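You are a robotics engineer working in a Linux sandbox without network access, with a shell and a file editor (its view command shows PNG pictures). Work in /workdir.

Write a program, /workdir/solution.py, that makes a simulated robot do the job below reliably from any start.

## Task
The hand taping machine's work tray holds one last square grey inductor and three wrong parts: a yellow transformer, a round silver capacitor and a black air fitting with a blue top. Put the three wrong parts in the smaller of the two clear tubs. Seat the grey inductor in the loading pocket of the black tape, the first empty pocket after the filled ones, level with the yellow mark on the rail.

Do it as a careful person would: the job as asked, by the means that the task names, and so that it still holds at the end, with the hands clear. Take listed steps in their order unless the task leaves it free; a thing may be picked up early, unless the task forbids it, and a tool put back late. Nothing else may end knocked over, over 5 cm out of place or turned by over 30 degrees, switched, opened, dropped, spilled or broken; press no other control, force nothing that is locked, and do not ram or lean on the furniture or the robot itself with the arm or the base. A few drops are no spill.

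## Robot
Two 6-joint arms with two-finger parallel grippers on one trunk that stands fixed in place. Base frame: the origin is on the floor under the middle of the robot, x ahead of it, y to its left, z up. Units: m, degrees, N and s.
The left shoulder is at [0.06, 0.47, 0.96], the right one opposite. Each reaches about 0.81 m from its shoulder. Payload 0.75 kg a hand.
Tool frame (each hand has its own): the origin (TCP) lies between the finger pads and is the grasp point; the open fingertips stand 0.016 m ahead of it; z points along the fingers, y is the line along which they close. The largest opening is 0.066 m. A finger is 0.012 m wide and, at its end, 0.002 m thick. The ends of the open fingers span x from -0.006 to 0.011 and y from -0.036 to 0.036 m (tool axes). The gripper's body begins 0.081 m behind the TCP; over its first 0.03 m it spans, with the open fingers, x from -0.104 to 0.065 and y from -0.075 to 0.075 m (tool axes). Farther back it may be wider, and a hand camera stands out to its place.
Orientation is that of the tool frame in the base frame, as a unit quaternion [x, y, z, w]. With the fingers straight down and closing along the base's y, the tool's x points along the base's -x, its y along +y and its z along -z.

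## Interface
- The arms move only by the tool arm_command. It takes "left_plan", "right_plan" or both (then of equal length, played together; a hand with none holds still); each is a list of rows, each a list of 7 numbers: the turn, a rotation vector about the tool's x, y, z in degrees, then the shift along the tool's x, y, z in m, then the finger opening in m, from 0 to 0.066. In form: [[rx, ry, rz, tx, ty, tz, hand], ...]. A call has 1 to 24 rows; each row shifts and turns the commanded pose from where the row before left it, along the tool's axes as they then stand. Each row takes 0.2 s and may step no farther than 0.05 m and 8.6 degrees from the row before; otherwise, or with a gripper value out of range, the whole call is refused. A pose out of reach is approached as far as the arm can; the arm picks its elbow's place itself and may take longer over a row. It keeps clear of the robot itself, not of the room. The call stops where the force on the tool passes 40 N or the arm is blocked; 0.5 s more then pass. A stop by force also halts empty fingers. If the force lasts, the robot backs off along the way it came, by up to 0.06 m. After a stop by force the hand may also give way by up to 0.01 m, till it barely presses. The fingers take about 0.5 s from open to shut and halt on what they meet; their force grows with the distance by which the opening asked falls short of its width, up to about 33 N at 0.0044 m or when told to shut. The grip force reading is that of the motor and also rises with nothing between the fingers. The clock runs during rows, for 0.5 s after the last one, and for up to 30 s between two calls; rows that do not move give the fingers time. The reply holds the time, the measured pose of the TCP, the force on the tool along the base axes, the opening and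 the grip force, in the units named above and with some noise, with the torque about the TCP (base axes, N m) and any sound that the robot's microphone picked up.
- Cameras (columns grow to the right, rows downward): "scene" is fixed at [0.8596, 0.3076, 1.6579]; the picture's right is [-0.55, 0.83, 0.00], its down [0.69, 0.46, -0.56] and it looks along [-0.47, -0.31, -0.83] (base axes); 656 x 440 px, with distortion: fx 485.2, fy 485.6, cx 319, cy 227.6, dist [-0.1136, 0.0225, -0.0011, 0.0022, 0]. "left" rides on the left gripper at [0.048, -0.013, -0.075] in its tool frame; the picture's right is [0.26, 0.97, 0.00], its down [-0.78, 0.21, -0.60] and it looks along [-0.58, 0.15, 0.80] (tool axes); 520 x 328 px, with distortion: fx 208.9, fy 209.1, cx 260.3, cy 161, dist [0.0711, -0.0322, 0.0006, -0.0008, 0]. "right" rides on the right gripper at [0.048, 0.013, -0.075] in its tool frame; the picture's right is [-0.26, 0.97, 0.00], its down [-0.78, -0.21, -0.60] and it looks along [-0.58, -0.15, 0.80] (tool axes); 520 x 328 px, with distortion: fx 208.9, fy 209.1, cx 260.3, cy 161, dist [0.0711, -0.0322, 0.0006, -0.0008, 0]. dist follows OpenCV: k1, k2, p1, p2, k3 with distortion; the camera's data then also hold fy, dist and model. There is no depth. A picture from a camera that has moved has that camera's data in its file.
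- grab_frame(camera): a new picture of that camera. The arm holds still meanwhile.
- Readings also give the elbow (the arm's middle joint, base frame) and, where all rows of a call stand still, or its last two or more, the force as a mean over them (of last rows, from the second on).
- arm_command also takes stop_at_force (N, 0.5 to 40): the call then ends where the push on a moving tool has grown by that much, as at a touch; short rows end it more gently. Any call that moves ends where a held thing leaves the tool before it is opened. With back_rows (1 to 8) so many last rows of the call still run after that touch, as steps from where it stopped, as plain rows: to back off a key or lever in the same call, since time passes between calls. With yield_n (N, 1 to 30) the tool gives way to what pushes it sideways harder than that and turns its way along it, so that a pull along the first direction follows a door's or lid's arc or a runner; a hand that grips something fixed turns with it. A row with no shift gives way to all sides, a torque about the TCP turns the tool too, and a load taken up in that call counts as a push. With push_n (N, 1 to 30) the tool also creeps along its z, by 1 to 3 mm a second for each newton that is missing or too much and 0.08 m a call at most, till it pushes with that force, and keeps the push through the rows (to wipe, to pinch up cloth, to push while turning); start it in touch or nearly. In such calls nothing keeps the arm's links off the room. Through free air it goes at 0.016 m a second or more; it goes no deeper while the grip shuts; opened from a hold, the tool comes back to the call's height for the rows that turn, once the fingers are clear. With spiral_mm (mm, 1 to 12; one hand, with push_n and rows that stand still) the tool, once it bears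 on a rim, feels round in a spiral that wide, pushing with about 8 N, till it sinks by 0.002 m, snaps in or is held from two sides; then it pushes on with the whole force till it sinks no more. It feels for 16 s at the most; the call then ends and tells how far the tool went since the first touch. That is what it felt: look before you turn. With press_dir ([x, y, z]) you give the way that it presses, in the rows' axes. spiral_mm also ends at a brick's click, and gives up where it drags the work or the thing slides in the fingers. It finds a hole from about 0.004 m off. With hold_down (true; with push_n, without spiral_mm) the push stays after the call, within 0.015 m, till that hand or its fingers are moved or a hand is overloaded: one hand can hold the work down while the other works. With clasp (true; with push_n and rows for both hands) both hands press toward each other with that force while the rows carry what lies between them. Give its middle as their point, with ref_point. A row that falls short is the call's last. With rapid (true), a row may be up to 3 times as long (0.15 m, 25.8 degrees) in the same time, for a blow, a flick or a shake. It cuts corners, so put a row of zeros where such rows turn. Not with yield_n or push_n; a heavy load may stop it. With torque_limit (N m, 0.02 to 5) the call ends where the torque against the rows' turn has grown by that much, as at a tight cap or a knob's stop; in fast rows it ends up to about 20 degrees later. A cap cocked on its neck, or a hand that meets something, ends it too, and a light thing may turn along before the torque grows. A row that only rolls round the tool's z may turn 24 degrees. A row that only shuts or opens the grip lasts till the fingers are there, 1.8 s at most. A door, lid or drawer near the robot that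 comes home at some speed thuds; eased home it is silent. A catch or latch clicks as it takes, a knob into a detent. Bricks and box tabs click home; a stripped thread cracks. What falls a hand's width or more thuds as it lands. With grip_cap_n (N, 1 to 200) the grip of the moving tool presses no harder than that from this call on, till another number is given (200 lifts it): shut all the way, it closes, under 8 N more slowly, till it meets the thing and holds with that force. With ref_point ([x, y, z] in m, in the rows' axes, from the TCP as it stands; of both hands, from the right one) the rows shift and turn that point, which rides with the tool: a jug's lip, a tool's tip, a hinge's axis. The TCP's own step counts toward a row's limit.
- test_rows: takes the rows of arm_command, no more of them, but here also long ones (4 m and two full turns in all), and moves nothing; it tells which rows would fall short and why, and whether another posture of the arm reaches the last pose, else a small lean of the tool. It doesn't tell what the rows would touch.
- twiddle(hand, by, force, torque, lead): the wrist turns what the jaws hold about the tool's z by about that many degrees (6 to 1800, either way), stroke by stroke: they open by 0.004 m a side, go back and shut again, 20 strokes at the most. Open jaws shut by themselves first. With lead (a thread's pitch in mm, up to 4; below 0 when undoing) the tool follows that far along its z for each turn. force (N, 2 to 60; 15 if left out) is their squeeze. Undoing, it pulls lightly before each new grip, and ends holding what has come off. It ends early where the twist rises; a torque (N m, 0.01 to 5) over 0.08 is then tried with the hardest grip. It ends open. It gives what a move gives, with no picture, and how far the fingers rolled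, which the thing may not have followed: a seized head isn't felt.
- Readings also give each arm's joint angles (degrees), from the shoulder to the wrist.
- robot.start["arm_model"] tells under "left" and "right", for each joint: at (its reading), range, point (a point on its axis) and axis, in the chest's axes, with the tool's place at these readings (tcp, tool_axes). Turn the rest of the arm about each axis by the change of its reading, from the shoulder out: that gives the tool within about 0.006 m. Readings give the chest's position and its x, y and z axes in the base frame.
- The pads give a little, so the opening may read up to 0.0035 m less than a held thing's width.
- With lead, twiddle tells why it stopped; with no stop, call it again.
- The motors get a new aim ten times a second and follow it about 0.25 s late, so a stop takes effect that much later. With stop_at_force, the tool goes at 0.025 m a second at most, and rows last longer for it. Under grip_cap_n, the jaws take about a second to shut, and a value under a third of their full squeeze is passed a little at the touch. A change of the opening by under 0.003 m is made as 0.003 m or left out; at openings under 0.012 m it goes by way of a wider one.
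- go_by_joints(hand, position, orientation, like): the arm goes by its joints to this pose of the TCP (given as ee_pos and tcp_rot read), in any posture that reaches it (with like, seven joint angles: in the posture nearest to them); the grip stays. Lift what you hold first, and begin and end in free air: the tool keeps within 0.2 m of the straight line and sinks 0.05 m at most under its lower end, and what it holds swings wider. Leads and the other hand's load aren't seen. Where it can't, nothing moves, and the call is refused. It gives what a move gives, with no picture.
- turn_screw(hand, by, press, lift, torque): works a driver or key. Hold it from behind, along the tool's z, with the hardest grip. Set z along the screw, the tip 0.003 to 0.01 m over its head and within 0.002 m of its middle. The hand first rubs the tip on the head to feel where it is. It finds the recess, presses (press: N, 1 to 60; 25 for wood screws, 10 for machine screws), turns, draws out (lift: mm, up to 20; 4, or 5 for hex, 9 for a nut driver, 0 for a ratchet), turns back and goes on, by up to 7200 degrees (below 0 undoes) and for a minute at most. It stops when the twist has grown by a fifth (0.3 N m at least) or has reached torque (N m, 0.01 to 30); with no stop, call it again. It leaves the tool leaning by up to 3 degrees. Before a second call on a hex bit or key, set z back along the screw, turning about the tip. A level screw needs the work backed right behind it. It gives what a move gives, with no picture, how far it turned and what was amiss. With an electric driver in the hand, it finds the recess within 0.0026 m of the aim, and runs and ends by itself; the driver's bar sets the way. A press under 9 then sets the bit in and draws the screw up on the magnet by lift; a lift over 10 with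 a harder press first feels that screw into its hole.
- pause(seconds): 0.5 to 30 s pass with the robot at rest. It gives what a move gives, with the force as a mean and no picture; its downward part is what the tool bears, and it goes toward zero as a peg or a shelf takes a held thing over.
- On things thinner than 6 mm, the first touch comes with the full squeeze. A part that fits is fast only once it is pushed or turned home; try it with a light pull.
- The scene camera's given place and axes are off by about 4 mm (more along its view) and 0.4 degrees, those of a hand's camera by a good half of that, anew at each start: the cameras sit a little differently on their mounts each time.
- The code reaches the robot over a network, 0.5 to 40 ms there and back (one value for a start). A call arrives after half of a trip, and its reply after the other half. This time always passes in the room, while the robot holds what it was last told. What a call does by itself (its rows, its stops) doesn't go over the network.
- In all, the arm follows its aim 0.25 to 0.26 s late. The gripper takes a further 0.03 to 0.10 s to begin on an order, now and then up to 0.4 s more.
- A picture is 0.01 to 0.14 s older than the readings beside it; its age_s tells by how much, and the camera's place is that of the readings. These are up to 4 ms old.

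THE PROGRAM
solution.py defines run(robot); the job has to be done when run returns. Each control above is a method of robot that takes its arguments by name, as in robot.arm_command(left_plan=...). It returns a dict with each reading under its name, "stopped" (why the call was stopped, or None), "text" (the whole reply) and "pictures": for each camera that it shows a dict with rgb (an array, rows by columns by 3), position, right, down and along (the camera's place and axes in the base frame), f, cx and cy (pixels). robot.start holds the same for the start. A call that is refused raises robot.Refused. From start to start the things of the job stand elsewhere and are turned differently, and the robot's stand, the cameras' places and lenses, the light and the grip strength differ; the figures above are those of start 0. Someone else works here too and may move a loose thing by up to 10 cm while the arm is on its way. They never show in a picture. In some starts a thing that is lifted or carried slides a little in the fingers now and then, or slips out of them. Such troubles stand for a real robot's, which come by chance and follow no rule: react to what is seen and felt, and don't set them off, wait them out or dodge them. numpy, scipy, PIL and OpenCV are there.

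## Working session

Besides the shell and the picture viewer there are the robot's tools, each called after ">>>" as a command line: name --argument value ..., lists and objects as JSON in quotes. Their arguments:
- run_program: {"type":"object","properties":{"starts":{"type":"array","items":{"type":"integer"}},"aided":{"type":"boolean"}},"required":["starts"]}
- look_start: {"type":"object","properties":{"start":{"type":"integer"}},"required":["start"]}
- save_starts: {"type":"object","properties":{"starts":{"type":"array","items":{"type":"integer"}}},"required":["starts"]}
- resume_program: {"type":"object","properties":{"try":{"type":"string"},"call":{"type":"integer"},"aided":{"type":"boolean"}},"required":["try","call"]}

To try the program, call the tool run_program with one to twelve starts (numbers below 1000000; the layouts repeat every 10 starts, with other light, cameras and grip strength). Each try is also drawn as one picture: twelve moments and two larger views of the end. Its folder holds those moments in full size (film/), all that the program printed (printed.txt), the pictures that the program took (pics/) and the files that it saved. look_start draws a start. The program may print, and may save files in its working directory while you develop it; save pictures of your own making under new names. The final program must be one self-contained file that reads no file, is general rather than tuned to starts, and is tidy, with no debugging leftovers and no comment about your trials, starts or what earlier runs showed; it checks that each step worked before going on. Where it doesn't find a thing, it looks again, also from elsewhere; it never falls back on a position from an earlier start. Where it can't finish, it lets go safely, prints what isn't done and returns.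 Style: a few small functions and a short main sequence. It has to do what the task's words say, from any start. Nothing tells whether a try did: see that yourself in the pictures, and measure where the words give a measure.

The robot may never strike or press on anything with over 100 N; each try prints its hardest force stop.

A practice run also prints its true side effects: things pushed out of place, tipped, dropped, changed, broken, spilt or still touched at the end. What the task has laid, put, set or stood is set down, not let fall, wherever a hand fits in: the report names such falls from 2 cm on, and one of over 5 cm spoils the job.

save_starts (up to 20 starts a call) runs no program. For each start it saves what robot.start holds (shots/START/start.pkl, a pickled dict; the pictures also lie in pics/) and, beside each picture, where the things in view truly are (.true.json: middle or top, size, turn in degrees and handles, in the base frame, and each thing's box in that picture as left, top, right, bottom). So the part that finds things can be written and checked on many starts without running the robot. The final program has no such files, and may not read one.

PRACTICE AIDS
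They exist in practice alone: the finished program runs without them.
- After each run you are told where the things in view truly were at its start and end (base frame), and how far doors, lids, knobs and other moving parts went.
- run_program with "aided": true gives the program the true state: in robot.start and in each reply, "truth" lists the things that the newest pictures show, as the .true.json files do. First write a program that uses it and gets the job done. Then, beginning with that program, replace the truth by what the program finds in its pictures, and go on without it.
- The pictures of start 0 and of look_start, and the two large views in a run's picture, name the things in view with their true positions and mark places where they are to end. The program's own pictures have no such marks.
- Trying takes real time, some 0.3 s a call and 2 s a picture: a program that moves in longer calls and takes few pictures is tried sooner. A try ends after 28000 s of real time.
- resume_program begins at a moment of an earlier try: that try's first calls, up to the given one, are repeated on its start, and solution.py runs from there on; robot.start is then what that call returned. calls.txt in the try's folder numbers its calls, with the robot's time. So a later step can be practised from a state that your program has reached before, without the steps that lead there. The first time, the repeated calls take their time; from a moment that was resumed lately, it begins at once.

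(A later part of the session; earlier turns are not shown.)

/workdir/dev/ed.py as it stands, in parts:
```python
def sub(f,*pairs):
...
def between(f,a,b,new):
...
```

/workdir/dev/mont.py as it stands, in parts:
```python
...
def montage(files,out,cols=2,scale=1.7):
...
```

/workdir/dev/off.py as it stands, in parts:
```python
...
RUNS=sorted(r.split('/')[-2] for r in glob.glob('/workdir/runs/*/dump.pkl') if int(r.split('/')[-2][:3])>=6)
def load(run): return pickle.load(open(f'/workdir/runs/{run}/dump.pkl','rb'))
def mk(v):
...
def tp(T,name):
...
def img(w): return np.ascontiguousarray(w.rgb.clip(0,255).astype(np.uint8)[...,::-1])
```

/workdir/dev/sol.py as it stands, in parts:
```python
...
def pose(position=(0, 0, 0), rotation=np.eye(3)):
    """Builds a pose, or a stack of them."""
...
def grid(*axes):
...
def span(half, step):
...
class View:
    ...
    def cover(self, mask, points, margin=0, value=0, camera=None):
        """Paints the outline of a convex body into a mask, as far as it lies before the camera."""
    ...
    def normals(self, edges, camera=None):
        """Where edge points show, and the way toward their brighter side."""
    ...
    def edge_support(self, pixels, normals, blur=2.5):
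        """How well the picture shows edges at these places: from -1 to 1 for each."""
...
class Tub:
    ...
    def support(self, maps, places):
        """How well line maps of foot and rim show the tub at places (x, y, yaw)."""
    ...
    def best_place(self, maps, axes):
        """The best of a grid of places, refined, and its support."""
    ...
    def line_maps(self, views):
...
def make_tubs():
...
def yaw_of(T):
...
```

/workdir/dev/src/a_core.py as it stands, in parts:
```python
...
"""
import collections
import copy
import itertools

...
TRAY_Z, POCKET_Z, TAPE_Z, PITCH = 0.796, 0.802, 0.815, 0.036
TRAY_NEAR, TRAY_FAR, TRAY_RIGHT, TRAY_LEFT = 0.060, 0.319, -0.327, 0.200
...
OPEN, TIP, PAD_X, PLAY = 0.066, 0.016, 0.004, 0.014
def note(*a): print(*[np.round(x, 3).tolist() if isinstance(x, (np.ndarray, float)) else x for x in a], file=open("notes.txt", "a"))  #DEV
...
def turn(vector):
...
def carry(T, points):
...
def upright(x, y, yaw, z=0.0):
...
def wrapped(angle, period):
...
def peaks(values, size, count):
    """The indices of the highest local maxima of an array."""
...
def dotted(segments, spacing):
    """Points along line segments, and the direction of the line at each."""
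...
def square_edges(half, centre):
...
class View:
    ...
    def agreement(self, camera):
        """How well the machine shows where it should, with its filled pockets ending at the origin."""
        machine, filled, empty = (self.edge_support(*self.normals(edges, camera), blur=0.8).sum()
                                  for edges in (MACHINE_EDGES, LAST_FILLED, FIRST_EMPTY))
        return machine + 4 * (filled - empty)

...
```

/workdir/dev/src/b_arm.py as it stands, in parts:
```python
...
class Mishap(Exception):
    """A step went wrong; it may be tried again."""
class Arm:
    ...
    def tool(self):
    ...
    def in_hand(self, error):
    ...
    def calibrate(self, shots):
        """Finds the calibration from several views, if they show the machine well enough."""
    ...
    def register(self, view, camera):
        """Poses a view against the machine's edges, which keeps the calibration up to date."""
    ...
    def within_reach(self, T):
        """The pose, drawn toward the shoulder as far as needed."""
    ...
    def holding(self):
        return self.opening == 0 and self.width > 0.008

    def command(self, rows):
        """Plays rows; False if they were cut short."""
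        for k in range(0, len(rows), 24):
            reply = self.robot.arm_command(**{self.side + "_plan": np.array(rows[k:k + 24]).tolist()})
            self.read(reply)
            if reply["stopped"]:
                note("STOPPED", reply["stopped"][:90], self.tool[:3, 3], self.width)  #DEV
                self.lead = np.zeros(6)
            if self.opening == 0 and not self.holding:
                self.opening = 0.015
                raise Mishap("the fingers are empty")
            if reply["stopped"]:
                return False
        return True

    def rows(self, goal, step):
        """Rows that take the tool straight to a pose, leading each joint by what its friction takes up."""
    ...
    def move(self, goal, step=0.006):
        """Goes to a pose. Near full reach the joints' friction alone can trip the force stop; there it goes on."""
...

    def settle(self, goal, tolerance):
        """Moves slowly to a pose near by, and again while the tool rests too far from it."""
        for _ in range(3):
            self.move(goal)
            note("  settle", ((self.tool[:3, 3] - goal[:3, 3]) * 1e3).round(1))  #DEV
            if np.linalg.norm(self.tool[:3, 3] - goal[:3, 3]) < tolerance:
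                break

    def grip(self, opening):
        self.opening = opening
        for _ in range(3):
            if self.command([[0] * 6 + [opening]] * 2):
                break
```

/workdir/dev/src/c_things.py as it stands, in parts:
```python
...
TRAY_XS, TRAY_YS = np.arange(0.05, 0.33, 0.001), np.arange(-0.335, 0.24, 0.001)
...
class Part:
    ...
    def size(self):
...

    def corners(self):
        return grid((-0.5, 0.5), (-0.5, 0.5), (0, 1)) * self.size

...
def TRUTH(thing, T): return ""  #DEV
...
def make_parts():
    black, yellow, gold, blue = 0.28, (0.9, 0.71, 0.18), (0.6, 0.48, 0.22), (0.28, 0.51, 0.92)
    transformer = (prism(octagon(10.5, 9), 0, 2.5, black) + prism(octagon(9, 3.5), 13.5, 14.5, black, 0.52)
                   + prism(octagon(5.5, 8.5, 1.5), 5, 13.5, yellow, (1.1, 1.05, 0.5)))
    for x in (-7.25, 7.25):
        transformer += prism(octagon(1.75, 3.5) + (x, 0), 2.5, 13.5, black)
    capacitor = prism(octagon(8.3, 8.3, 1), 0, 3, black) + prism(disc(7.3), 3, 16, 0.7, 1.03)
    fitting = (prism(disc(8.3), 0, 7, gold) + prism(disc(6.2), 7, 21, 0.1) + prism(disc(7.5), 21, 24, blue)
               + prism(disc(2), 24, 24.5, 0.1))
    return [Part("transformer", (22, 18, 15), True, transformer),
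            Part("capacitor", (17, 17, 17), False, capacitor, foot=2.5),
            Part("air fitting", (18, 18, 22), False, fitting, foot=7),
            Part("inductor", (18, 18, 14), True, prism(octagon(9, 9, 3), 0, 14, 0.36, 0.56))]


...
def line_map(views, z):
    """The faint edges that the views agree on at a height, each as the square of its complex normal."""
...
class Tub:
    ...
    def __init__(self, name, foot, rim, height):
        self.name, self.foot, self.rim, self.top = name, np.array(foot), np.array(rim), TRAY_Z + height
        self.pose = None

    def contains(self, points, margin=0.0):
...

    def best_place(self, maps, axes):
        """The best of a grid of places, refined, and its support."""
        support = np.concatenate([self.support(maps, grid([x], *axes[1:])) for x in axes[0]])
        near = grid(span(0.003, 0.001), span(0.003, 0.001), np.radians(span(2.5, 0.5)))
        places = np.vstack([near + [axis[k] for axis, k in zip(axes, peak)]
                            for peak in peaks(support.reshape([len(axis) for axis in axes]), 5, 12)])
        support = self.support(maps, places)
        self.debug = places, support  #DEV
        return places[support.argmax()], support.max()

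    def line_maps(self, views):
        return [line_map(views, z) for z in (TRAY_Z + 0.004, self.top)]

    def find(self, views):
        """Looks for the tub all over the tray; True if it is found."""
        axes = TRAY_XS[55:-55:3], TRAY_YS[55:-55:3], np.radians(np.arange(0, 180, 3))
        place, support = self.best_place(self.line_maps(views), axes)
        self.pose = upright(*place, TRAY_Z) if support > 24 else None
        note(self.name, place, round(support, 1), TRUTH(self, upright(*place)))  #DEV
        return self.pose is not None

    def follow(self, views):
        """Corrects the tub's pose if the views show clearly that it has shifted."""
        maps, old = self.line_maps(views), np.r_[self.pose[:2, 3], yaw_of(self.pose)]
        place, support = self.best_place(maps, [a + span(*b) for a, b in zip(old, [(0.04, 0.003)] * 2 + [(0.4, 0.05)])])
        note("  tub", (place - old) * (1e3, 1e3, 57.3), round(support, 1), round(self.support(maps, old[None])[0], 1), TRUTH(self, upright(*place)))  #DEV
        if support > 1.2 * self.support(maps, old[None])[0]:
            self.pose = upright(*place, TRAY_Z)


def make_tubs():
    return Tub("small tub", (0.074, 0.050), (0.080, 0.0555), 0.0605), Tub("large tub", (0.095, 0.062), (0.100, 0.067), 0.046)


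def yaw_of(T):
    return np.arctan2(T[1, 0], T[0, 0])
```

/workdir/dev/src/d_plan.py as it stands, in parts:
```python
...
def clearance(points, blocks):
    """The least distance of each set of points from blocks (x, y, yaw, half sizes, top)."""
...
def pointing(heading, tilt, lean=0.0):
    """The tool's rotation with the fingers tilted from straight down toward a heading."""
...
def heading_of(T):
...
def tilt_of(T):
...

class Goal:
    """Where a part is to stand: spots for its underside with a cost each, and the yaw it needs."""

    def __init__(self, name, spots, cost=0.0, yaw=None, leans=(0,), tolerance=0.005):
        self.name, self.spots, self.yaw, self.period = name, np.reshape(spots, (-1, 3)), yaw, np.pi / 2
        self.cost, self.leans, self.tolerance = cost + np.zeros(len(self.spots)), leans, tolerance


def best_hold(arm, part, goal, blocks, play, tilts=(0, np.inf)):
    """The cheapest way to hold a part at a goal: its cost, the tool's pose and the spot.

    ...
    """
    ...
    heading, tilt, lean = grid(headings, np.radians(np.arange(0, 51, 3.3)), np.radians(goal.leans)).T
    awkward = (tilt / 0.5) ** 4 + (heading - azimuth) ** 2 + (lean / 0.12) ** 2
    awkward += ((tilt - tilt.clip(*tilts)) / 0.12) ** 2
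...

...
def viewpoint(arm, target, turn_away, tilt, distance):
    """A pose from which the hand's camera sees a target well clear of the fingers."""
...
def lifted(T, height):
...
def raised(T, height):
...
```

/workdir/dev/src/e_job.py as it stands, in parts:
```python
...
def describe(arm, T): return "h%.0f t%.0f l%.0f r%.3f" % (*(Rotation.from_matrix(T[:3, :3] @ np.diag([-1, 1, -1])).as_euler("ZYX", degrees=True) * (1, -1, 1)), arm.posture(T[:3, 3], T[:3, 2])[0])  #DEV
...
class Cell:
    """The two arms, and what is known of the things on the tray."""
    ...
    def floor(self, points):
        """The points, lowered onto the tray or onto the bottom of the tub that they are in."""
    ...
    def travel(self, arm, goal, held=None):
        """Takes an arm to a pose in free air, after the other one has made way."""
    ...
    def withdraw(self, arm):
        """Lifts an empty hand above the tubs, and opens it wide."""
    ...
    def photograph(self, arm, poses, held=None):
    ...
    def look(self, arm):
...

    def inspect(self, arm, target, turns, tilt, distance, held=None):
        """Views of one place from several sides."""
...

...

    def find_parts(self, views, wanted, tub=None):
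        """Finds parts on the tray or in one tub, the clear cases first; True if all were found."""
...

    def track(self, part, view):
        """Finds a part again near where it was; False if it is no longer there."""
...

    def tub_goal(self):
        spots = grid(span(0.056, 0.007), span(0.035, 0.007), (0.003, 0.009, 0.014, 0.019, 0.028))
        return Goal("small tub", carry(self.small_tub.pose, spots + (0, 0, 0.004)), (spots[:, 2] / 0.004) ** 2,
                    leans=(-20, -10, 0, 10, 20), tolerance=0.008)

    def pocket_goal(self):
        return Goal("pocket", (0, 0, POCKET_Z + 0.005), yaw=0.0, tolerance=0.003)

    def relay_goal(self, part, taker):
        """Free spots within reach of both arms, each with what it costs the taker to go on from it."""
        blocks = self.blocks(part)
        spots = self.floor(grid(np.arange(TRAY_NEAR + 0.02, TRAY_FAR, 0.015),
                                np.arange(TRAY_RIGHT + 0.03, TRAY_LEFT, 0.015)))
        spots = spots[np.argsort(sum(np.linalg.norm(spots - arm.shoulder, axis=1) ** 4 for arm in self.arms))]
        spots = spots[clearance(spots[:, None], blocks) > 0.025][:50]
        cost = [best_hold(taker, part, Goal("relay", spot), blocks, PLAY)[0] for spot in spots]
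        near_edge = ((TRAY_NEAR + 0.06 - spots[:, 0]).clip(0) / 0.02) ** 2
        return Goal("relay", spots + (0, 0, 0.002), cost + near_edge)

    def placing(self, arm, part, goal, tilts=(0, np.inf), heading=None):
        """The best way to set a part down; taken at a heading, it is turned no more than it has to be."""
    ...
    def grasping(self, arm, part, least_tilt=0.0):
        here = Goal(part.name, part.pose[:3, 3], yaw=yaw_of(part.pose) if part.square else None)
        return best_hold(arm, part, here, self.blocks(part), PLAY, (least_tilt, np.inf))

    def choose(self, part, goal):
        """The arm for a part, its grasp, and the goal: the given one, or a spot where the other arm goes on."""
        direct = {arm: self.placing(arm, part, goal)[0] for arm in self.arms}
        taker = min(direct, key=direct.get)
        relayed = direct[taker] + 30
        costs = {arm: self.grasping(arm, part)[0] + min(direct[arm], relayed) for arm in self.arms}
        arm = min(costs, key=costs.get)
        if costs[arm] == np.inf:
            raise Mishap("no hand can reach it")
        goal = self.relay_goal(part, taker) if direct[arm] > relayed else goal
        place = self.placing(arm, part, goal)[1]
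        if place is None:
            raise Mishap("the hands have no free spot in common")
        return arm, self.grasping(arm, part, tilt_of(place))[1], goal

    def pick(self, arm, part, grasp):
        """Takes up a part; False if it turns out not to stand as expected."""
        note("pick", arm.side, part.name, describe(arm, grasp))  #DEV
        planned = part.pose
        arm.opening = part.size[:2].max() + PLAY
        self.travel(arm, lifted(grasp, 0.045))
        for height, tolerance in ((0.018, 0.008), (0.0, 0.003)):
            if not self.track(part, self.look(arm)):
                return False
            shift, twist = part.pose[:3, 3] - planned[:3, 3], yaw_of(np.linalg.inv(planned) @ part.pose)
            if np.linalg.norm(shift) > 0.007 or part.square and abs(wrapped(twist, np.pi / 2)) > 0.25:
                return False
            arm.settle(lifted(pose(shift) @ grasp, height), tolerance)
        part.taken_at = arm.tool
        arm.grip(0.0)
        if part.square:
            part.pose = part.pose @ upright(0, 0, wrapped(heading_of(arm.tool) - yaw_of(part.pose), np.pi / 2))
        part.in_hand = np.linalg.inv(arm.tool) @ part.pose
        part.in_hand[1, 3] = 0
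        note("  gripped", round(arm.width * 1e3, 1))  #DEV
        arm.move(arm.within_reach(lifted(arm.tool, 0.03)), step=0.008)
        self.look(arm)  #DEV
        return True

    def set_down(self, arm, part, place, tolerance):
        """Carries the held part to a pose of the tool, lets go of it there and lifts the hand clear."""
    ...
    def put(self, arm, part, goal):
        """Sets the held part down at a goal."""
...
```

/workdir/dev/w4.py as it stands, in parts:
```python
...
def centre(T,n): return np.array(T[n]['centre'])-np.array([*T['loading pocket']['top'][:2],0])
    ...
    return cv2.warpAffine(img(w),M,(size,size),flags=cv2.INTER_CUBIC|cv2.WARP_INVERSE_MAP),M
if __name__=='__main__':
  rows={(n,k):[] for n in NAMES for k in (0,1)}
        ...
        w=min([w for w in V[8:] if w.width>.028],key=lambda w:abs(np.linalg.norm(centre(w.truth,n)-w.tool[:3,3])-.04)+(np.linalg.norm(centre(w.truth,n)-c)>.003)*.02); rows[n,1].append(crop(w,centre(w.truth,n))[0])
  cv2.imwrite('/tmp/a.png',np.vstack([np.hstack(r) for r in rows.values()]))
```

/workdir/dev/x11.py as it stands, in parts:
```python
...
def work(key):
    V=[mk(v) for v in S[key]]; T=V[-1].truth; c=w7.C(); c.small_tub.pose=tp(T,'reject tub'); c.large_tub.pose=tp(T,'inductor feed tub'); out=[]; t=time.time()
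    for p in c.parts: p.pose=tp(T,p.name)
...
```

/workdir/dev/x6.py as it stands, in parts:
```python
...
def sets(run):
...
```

```bash
cd /workdir/dev; cat > x16.py <<'E'
from w4 import *
import multiprocessing as mp
np.set_printoptions(precision=1,suppress=True,linewidth=200)
def work(run):
    V=load(run)['views']; res=[]; ims=[]
    for i,v in enumerate(V):
        T=v['truth']
        if not (.008<v['width']<.025 and abs(v['tool'][2,3]-.905)<.012 and np.linalg.norm((centre(T,'reject tub')-v['tool'][:3,3])[:2])<.08): continue
        w=mk(v); tub=make_tubs()[0]; tub.pose=tp(T,'reject tub'); old=np.r_[tub.pose[:2,3],yaw_of(tub.pose)]
        w.cover(w.free,grid((-.012,.018),(-.012,.012),(-.005,.03)),3,camera=np.linalg.inv(w.tool)@w.pose)
        maps=tub.line_maps([w]); near=grid(span(.004,.001),span(.004,.001),np.radians(span(2,1)))
        s0=tub.support(maps,old+near).max()
        rng=np.random.default_rng(0); a=rng.uniform(0,6.3,60); d=rng.uniform(.03,.1,60); W=old+np.c_[d*np.cos(a),d*np.sin(a),rng.uniform(-.3,.3,60)]
        wrong=np.array([tub.support(maps,x+near).max() for x in W])
        res.append('%.1f/%.1f/%.1f'%(s0,np.median(wrong),np.quantile(wrong,.9))); ims.append(img(w))
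    return run,res,ims
if __name__=='__main__':
    with mp.Pool(2) as pool: R=pool.map(work,[r for r in RUNS if r>'013'],1)
    for r in R: print(r[0],*r[1])
    from mont import montage
    montage([i for r in R[:4] for i in r[2][:3]],'/tmp/a.png',3,.8)
E
time OMP_NUM_THREADS=1 python3 x16.py
```

```text
013_start22 8.9/2.6/4.1 11.5/3.2/4.4 6.9/2.6/4.5
013_start23 7.4/2.7/4.5 8.7/2.9/4.6 10.1/2.9/4.5
013_start24 9.3/2.8/4.7 8.3/3.0/4.5 10.2/3.0/4.1
013_start25 7.0/2.8/4.2 6.4/3.0/4.6 10.0/2.8/4.7
013_start26 8.7/2.8/4.5 8.1/2.6/4.3 8.7/2.7/4.0
013_start27 7.1/2.6/3.7 5.8/2.0/3.9 6.6/2.5/4.4
013_start28 6.7/2.6/4.0 6.5/2.8/4.0 9.2/2.6/4.1
013_start29 7.0/2.5/4.1 6.8/2.7/4.6 8.1/2.9/3.9
real	0m2.619s
user	0m4.495s
sys	0m0.276s
```

```bash
cd /workdir/dev; cat > x17.py <<'E'
from w4 import *
import multiprocessing as mp,pickle,time
sol.note=lambda *a:0
S=pickle.load(open('/tmp/sets.pkl','rb'))
def work(key):
    V=[mk(v) for v in S[key]]; T=V[-1].truth; out=[]
    for tub,n in list(zip(make_tubs(),('reject tub','inductor feed tub')))[:1+(len(V)>3)]:
        maps=tub.line_maps(V); axes=TRAY_XS[55:-55:3], TRAY_YS[55:-55:3], np.radians(np.arange(0, 180, 3)); tub.best_place(maps,axes)
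        p,s=tub.debug; far=np.linalg.norm(p[:,:2]-centre(T,n)[:2],axis=1)>.025
        out.append('%.0f/%.0f'%(s[~far].max(initial=0),s[far].max(initial=0)))
    return len(V),' '.join(out)
if __name__=='__main__':
    keys=[k for k in S if k[0]>'011' and (k[1]==0 or len(S[k])==3)]
    with mp.Pool(2) as pool: R=pool.map(work,keys,1)
    for n in (3,10): print(n,' | '.join(r for k,r in R if k==n))
E
time OMP_NUM_THREADS=1 python3 x17.py
```

```text
3 28/21 | 28/21 | 32/23 | 32/22 | 31/23 | 26/20 | 28/19 | 25/19 | 28/21 | 29/23 | 29/21 | 22/16 | 22/17 | 22/17 | 30/21 | 29/23 | 29/22 | 26/20 | 23/18 | 22/17 | 19/15 | 19/16 | 20/16 | 31/22 | 31/22 | 30/21 | 23/18 | 23/18 | 24/19 | 28/21 | 29/20 | 28/21 | 28/18 | 28/19 | 29/19
10 42/28 36/25 | 45/31 41/28 | 41/30 44/37 | 44/31 44/32 | 41/28 36/27 | 45/31 38/28 | 43/30 36/24 | 39/25 40/28 | 45/29 45/33 | 40/27 39/26 | 43/33 45/33 | 36/25 42/28
real	0m50.992s
user	1m26.997s
sys	0m11.876s
```

```bash
cd /workdir/dev; for s in left right; do grep -h "^$s cal" ../runs/0{08,09,10,11,13}*/notes.txt | awk '{printf "%d ", $(NF-1)-$NF}'; echo; done; cat > x18.py <<'E'
from w4 import *
np.set_printoptions(precision=0,suppress=True,linewidth=200)
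for run in [r for r in RUNS if r>'011']:
    V=[mk(v) for v in load(run)['views'][:10]]; out=[]
    for W in (V[:5],V[5:]):
        def terms(dy): return np.array([sum(w.edge_support(*w.normals(e,pose((0,dy,0))@w.pose),blur=.8).sum() for w in W) for e in (MACHINE_EDGES,LAST_FILLED,FIRST_EMPTY)])
        out+=[terms(0),terms(PITCH),terms(-PITCH)]
    print(run[9:],*out)
E
python3 x18.py
```

```text
49 46 102 66 93 102 90 54 50 105 39 34 42 95 29 40 72 82 73 90 63 77 34 70 
86 100 88 100 97 99 97 88 118 120 101 116 118 118 90 135 132 120 126 131 104 102 111 119 
10 [711.  14.   3.] [642.   3.   4.] [690.   7.  14.] [613.   0.   0.] [498.   0.   0.] [436.   0.   0.]
13 [836.  17.   5.] [761.   5.   5.] [800.  14.  17.] [555.   0.   0.] [426.   0.   0.] [360.   0.   0.]
21 [816.  13.   3.] [743.   3.   3.] [798.  12.  13.] [644.   0.   0.] [542.   0.   0.] [471.   0.   0.]
8 [834.  13.   4.] [765.   4.   4.] [814.  13.  13.] [637.   7.   1.] [519.   1.   1.] [439.   6.   7.]
22 [847.  16.   5.] [773.   5.   5.] [810.  14.  16.] [596.   4.   1.] [468.   1.   0.] [412.   2.   4.]
23 [858.  18.   4.] [776.   4.   5.] [816.  12.  18.] [539.   0.   0.] [403.   0.   0.] [337.   0.   0.]
24 [828.  18.   4.] [754.   4.   5.] [791.  12.  18.] [586.   0.   0.] [453.   0.   0.] [387.   0.   0.]
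25 [792.  17.   4.] [719.   4.   4.] [759.  14.  17.] [657.   3.   1.] [523.   1.   0.] [460.   0.   3.]
26 [818.  15.   4.] [739.   4.   4.] [781.  14.  15.] [616.   0.   0.] [488.   0.   0.] [426.   0.   0.]
27 [724.  17.   5.] [657.   5.   4.] [697.   8.  17.] [637.   0.   0.] [530.   0.   0.] [486.   0.   0.]
28 [858.  17.   5.] [780.   5.   5.] [838.  13.  17.] [614.   0.   0.] [498.   0.   2.] [436.   0.   0.]
29 [808.  18.   4.] [730.   4.   6.] [790.  16.  18.] [636.   0.   0.] [513.   0.   0.] [447.   0.   0.]
```

```bash
cd /workdir/dev; cp -r src src_013; python3 - <<'E'
from ed import *
sub('a_core.py',"machine + 4 * (filled - empty)","machine + 8 * (filled - empty)")
sub('b_arm.py',"self.width > 0.008","self.width > 0.0115",
"""            reply = self.robot.arm_command(**{self.side + "_plan": np.array(rows[k:k + 24]).tolist()})
""","""            try:
                reply = self.robot.arm_command(**{self.side + "_plan": np.array(rows[k:k + 24]).tolist()})
            except self.robot.Refused as refusal:
                raise Mishap(f"a move was refused: {refusal}") from refusal
""")
between('b_arm.py',"    def settle(self","    def grip(self",'''    def settle(self, goal, tolerance):
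        """Sinks to a pose near by, and again while the tool rests too far from it; False if it is held up."""
        for _ in range(3):
            self.move(goal)
            miss = self.tool[:3, 3] - goal[:3, 3]
            note("  settle", (miss * 1e3).round(1))  #DEV
            if miss[2] > 0.006 or np.linalg.norm(miss) < tolerance:
                break
        return miss[2] <= 0.006

''')
between('c_things.py',"    def best_place(self","def make_tubs",'''    def line_maps(self, views):
        return [line_map(views, z) for z in (TRAY_Z + 0.004, self.top)]

    def nearby(self, place):
        return place + grid(span(0.003, 0.001), span(0.003, 0.001), np.radians(span(2.5, 0.5)))

    def find(self, views):
        """Looks for the tub all over the tray. A known place is kept unless another fits clearly better."""
        maps, axes = self.line_maps(views), (TRAY_XS[55:-55:3], TRAY_YS[55:-55:3], np.radians(np.arange(0, 180, 3)))
        rough = np.array([self.support(maps, grid([x], *axes[1:])).reshape(len(axes[1]), -1) for x in axes[0]])
        places = np.vstack([self.nearby([axis[k] for axis, k in zip(axes, peak)]) for peak in peaks(rough, 5, 12)])
        support = self.support(maps, places)
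        least = 8 * len(views) ** 0.5 if self.place is None else 1.1 * self.support(maps, self.place[None])[0]
        note("  " + self.name, round(support.max(), 1), round(least, 1), TRUTH(self, upright(*places[support.argmax()])))  #DEV
        if support.max() > least:
            self.place = places[support.argmax()]
            self.pose = upright(*self.place, TRAY_Z)

    def shows_in(self, view):
        """Whether one close view bears out the tub's place."""
        note("  shows", round(self.support(self.line_maps([view]), self.nearby(self.place)).max(), 1))  #DEV
        return self.support(self.line_maps([view]), self.nearby(self.place)).max() > 5.3


''')
sub('c_things.py',"""TRAY_Z + height
        self.pose = None""","""TRAY_Z + height
        self.place = self.pose = None""","capacitor, foot=2.5","capacitor, foot=3.5",
"def yaw_of(T):",'''def seated_pose(views):
    """The pose of the inductor, if the views show its light top inside the pocket and level with the tape."""
    points, directions = dotted(square_edges(0.0085, (0, 0, 0)), 0.002)
    places, yaws = grid(span(0.01, 0.001), span(0.01, 0.001), TAPE_Z + 0.004 + span(0.008, 0.001)), span(0.7, 0.07)
    support = np.zeros((len(yaws), len(places)))
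    for (k, yaw), view in itertools.product(enumerate(yaws), views):
        tops = pose(places, turn((0, 0, yaw)))
        edges = carry(tops, points), directions @ tops[0, :3, :3].T
        support[k] += view.edge_support(*view.normals(edges), blur=0.8).mean(1) / len(views)
    k, best = peaks(support, 1, 1)[0]
    x, y, z = places[best]
    note("  seated", round(support.max(), 2), places[best], round(np.degrees(yaws[k])))  #DEV
    level = support.max() > 0.55 and max(abs(x), abs(y)) < 0.0085 and z < TAPE_Z + 0.0055
    return upright(x, y, yaws[k], POCKET_Z) if level else None


def yaw_of(T):''')
sub('d_plan.py',"awkward = (tilt / 0.5) ** 4","awkward = (tilt.clip(tilts[0]) / 0.5) ** 4")
between('d_plan.py',"class Goal:","def best_hold",'''class Goal:
    """Where a part is to stand: spots for its underside with a cost each, the yaw it needs, and the hand's leans."""

    def __init__(self, spots, cost=0.0, yaw=None, leans=(0,)):
        self.spots, self.yaw, self.period, self.leans = np.reshape(spots, (-1, 3)), yaw, np.pi / 2, leans
        self.cost = cost + np.zeros(len(self.spots))


''')
between('e_job.py',"    def inspect(self","    def find_parts(self",'''    def inspect(self, arm, target, tilt, distance, held=None):
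        """Views of one place from three sides."""
        poses = [viewpoint(arm, target, turn_away, tilt, distance) for turn_away in (-35, 0, 35)]
        return [arm.register(*shot) for shot in self.photograph(arm, poses, held)]

    def survey(self):
        """Looks the tray over for the tubs and the parts; again, from other places, while any is missing."""
        views = []
        for shift in ((0, 0, 0), (0.03, -0.05, -0.03), (0.05, 0.05, -0.02)):
            for arm in self.arms:
                arm.opening = OPEN
                shots = self.photograph(arm, [pose(np.add(lookout[:3], shift), pointing(*np.radians(lookout[3:])))
                                              for lookout in self.LOOKOUTS[arm.side]])
                if not arm.calibrated:
                    arm.calibrate(shots)
                views += [arm.register(*shot) for shot in shots if arm.calibrated]
            for tub in self.tubs if all(arm.calibrated for arm in self.arms) else ():
                tub.find(views)
            tubs_found = all(tub.pose is not None for tub in self.tubs)
            if tubs_found and self.find_parts(views, [part for part in self.parts if not self.in_tub(part)]):
                return
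        if not tubs_found:
            raise Mishap("the tubs were not found")

''')
between('e_job.py',"    def tub_goal(self","    def placing(self",'''    def tub_goal(self):
        spots = grid(span(0.056, 0.007), span(0.035, 0.007), (0.003, 0.009, 0.014, 0.019, 0.028))
        return Goal(carry(self.small_tub.pose, spots + (0, 0, 0.004)), (spots[:, 2] / 0.004) ** 2,
                    leans=(-20, -10, 0, 10, 20))

    def pocket_goal(self):
        return Goal((0, 0, POCKET_Z + 0.004), yaw=0.0)

    def relay_goal(self, part, taker):
        """Free spots within reach of both arms, each with what it costs the taker to go on from it."""
        blocks = self.blocks(part)
        spots = self.floor(grid(np.arange(TRAY_NEAR + 0.02, TRAY_FAR, 0.015),
                                np.arange(TRAY_RIGHT + 0.03, TRAY_LEFT, 0.015)))
        spots = spots[np.argsort(sum(np.linalg.norm(spots - arm.shoulder, axis=1) ** 4 for arm in self.arms))]
        spots = spots[clearance(spots[:, None], blocks) > 0.025][:50]
        onward = [best_hold(taker, part, Goal(spot), blocks, PLAY)[0] for spot in spots]
        near_edge = ((TRAY_NEAR + 0.06 - spots[:, 0]).clip(0) / 0.02) ** 2
        return Goal(spots + (0, 0, 0.002), onward + near_edge)

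''')
sub('e_job.py',"Goal(part.name, part.pose[:3, 3]","Goal(part.pose[:3, 3]")
between('e_job.py',"    def choose(self",None,'''    def choose(self, part, goal):
        """The arm for a part, its grasp, and the relay goal if the other arm has to go on with it."""
        direct = {arm: self.placing(arm, part, goal)[0] for arm in self.arms}
        taker = min(direct, key=direct.get)
        relayed = direct[taker] + 30
        costs = {arm: self.grasping(arm, part)[0] + min(direct[arm], relayed) for arm in self.arms}
        arm = min(costs, key=costs.get)
        if costs[arm] == np.inf:
            raise Mishap("no hand can reach it")
        relay = self.relay_goal(part, taker) if direct[arm] > relayed else None
        place = self.placing(arm, part, relay or goal)[1]
        if place is None:
            raise Mishap("the hands have no free spot in common")
        return arm, self.grasping(arm, part, tilt_of(place))[1], relay

    def pick(self, arm, part, grasp):
        """Takes up a part; False, with the hand withdrawn, if it turns out not to stand as expected."""
        note("pick", arm.side, part.name, describe(arm, grasp))  #DEV
        planned = part.pose
        arm.opening = part.size[:2].max() + PLAY
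        self.travel(arm, lifted(grasp, 0.045))
        for height, tolerance in ((0.018, 0.008), (0.0, 0.003)):
            if not (self.track(part, self.look(arm)) and part.stands_near(planned)):
                self.withdraw(arm)
                return False
            target = pose(part.pose[:3, 3] - planned[:3, 3]) @ grasp
            arrived = arm.settle(lifted(target, height), tolerance)
        if not arrived:
            raise Mishap("the fingers rest on something")
        part.taken_at = arm.tool
        arm.grip(0.0)
        if part.square:
            part.pose = part.pose @ upright(0, 0, wrapped(heading_of(arm.tool) - yaw_of(part.pose), np.pi / 2))
        part.in_hand = np.linalg.inv(arm.tool) @ part.pose
        part.in_hand[1, 3] = 0
        note("  gripped", round(arm.width * 1e3, 1))  #DEV
        arm.move(arm.within_reach(lifted(arm.tool, 0.03)), step=0.008)
        return True

    def aim(self, arm, part, goal):
        """The pose of the tool that sets the held part down at a goal."""
        tilt = tilt_of(arm.tool)
        _, place, spot = self.placing(arm, part, goal, (tilt, tilt), heading_of(arm.tool))
        if place is None:
            raise Mishap("there is no room to set it down")
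        corners = carry(place @ part.in_hand, part.corners())
        note("put", arm.side, part.name, spot, "cost", float(_), describe(arm, place))  #DEV
        return pose(spot - (*corners.mean(0)[:2], corners[:, 2].min())) @ place

    def lower(self, arm, part, place, tolerance):
        """Carries the held part down to a pose of the tool; False if it is held up on the way."""
        self.travel(arm, lifted(place, 0.035), part)
        self.look(arm)
        arm.move(lifted(place, 0.012))
        return arm.settle(place, tolerance)

    def release(self, arm, part):
        held = arm.tool @ part.in_hand
        part.pose = upright(*held[:2, 3], yaw_of(held), self.floor(held[None, :3, 3])[0, 2])
        arm.grip(arm.width + 0.009)
        self.withdraw(arm)

    def put_on_tray(self, arm, part, place):
        self.lower(arm, part, place, 0.005)
        self.release(arm, part)

    def put_in_tub(self, arm, part):
        """Sets the held part down in the small tub, and looks for all that should be in there."""
        tub, place = self.small_tub, self.aim(arm, part, self.tub_goal())
        self.travel(arm, raised(place, tub.top + 0.05), part)
        if not tub.shows_in(self.look(arm)):
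            tub.find(self.inspect(arm, tub.pose[:3, 3], 18, 0.26, part))
            place = self.aim(arm, part, self.tub_goal())
        self.lower(arm, part, place, 0.008)
        self.release(arm, part)
        expected, views = [*filter(self.in_tub, self.parts)], self.inspect(arm, tub.pose[:3, 3], 18, 0.26)
        tub.find(views)
        self.find_parts(views, expected, tub)

    def put_in_pocket(self, arm, part):
        """Seats the held part, feeling round for the pocket if it catches on the rim, and looks how it sits."""
        place = self.aim(arm, part, self.pocket_goal())
        shifts = 0.004 * np.array([(0, 0, 0), (0, 0, 0), (0, 1, 0), (0, -1, 0), (1, 0, 0), (-1, 0, 0)])
        if not any(self.lower(arm, part, pose(shift) @ place, 0.003) for shift in shifts):
            raise Mishap("it does not go into the pocket")
        self.release(arm, part)
        part.pose = seated_pose(self.inspect(arm, np.array([0, 0, TAPE_Z]), 25, 0.17))

    def in_tub(self, part):
        return part.pose is not None and self.small_tub.contains(part.pose[None, :3, 3])[0]

    def in_pocket(self, part):
        return part.pose is not None and part.pose[2, 3] == POCKET_Z

    def recover(self, arm, part):
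        """After a mishap: a part still held goes back to where it was, and the hand is lifted clear."""
        with contextlib.suppress(Mishap):
            if arm.holding:
                self.put_on_tray(arm, part, lifted(part.taken_at, 0.002))
        part.pose = None
        self.withdraw(arm)

    def deliver(self, part, goal, put, arrived):
        """Brings a part to its goal, trying again until it is seen to be there."""
        for attempts_left in range(8, -1, -1):
            if part.pose is None:
                self.survey()
            if arrived(part):
                return
            if part.pose is None or not attempts_left:
                raise Mishap("it was not found" if part.pose is None else "too many attempts failed")
            arm, grasp, relay = self.choose(part, goal())
            try:
                if not self.pick(arm, part, grasp):
                    continue
                if relay:
                    self.put_on_tray(arm, part, self.aim(arm, part, relay))
                else:
                    put(arm, part)
            except Mishap as mishap:
                note("MISHAP", str(mishap))  #DEV
                print(f"Trying the {part.name} again: {mishap}.")
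                self.recover(arm, part)


def attempt(step, *arguments):
    """Runs a step of the job, and says so if it has to be given up."""
    try:
        step(*arguments)
    except Mishap as mishap:
        print(f"A step was given up: {mishap}.")


def run(robot):
    try:
        cell = Cell(robot)
        cell.survey()
    except Mishap as mishap:
        print(f"Not done: no part was moved, as {mishap}.")
        return
    *wrong_parts, inductor = cell.parts
    for part in wrong_parts * 2:
        attempt(cell.deliver, part, cell.tub_goal, cell.put_in_tub, cell.in_tub)
    attempt(cell.deliver, inductor, cell.pocket_goal, cell.put_in_pocket, cell.in_pocket)
    for arm in cell.arms:
        attempt(cell.park, arm)
    for part in itertools.filterfalse(cell.in_tub, wrong_parts):
        print(f"Not done: the {part.name} was not seen in the small tub.")
    if not cell.in_pocket(inductor):
        print("Not done: the inductor was not seen seated in the loading pocket.")
''')
sub('a_core.py',"import collections\n","import collections\nimport contextlib\n")
sub('c_things.py',"    def corners(self):",'''    def stands_near(self, T):
        offset = np.linalg.inv(T) @ self.pose
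        return np.linalg.norm(offset[:3, 3]) < 0.007 and (not self.square or abs(wrapped(yaw_of(offset), np.pi / 2)) < 0.25)

    def corners(self):''')
E
python3 build.py; cat > x19.py <<'E'
from w4 import *
import pickle,time
P=pickle.load(open('/tmp/pocket.pkl','rb')); sol.note=lambda *a: print(*a,end=' ')
for run,V in list(P.items())[::2]:
    t=time.time(); print(seated_pose([mk(v) for v in V]) is not None,'%.1fs'%(time.time()-t))
E
python3 x19.py
```

```text
  seated 0.81 [0.001 0.001 0.817] 4 True 2.5s
  seated 0.77 [-0.004 -0.002  0.817] 8 True 2.5s
  seated 0.87 [-0.002  0.003  0.817] 0 True 2.4s
  seated 0.81 [-0.003 -0.004  0.818] 0 True 2.4s
  seated 0.84 [-0.001 -0.001  0.818] -8 True 2.4s
  seated 0.82 [ 0.001 -0.003  0.815] 8 True 2.3s
  seated 0.85 [-8.67361738e-18 -8.67361738e-18  8.17000000e-01] 8 True 2.4s
  seated 0.86 [-8.67361738e-18  1.00000000e-03  8.16000000e-01] 0 True 2.4s
```

```bash
cd /workdir; ls; ls dev dev/src; wc -l dev/src/*.py dev/sol.py; cat solution.py; cat dev/build.py
```

```text
dev
pics
runs
shots
solution.py
start0
dev:
__pycache__
all.pkl
all2.pkl
armlib.py
ba0.py
build.py
bundle.pkl
dv.py
ed.py
edge.py
err.pkl
exp1.py
geo.py
hooks.py
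kin.py
lay.py
mont.py
off.py
show.sh
sol.py
src
src_013
stub.py
t1.py
t2.py
t3.py
t4.py
t5.py
t6.py
t7.py
t8.py
u1.py
u10.py
u11.py
u2.py
u3.py
u4.py
u5.py
u6.py
u7.py
u8.py
u9.py
v1.py
w1.py
w10.py
w2.py
w3.py
w4.py
w5.py
w6.py
w7.py
w8.py
w9.py
x1.py
x10.py
x11.py
x12.py
x13.py
x14.py
x15.py
x16.py
x17.py
x18.py
x19.py
x2.py
x3.py
x4.py
x5.py
x6.py
x7.py
x8.py
x9.py

dev/src:
a_core.py
b_arm.py
c_things.py
d_plan.py
e_job.py
   277 dev/src/a_core.py
   224 dev/src/b_arm.py
   283 dev/src/c_things.py
   113 dev/src/d_plan.py
   315 dev/src/e_job.py
  1212 dev/sol.py
  2424 total
import sys; sys.path.insert(0,'/workdir/dev')
import hooks
def run(robot): hooks.main(robot)
import glob,re,sys
src=''.join(open(f).read() for f in sorted(glob.glob('/workdir/dev/src/[a-z]_*.py')))
open('/workdir/dev/sol.py','w').write(src)
if 'final' in sys.argv:
    open('/workdir/solution.py','w').write(''.join(l for l in src.splitlines(True) if '#DEV' not in l))
```

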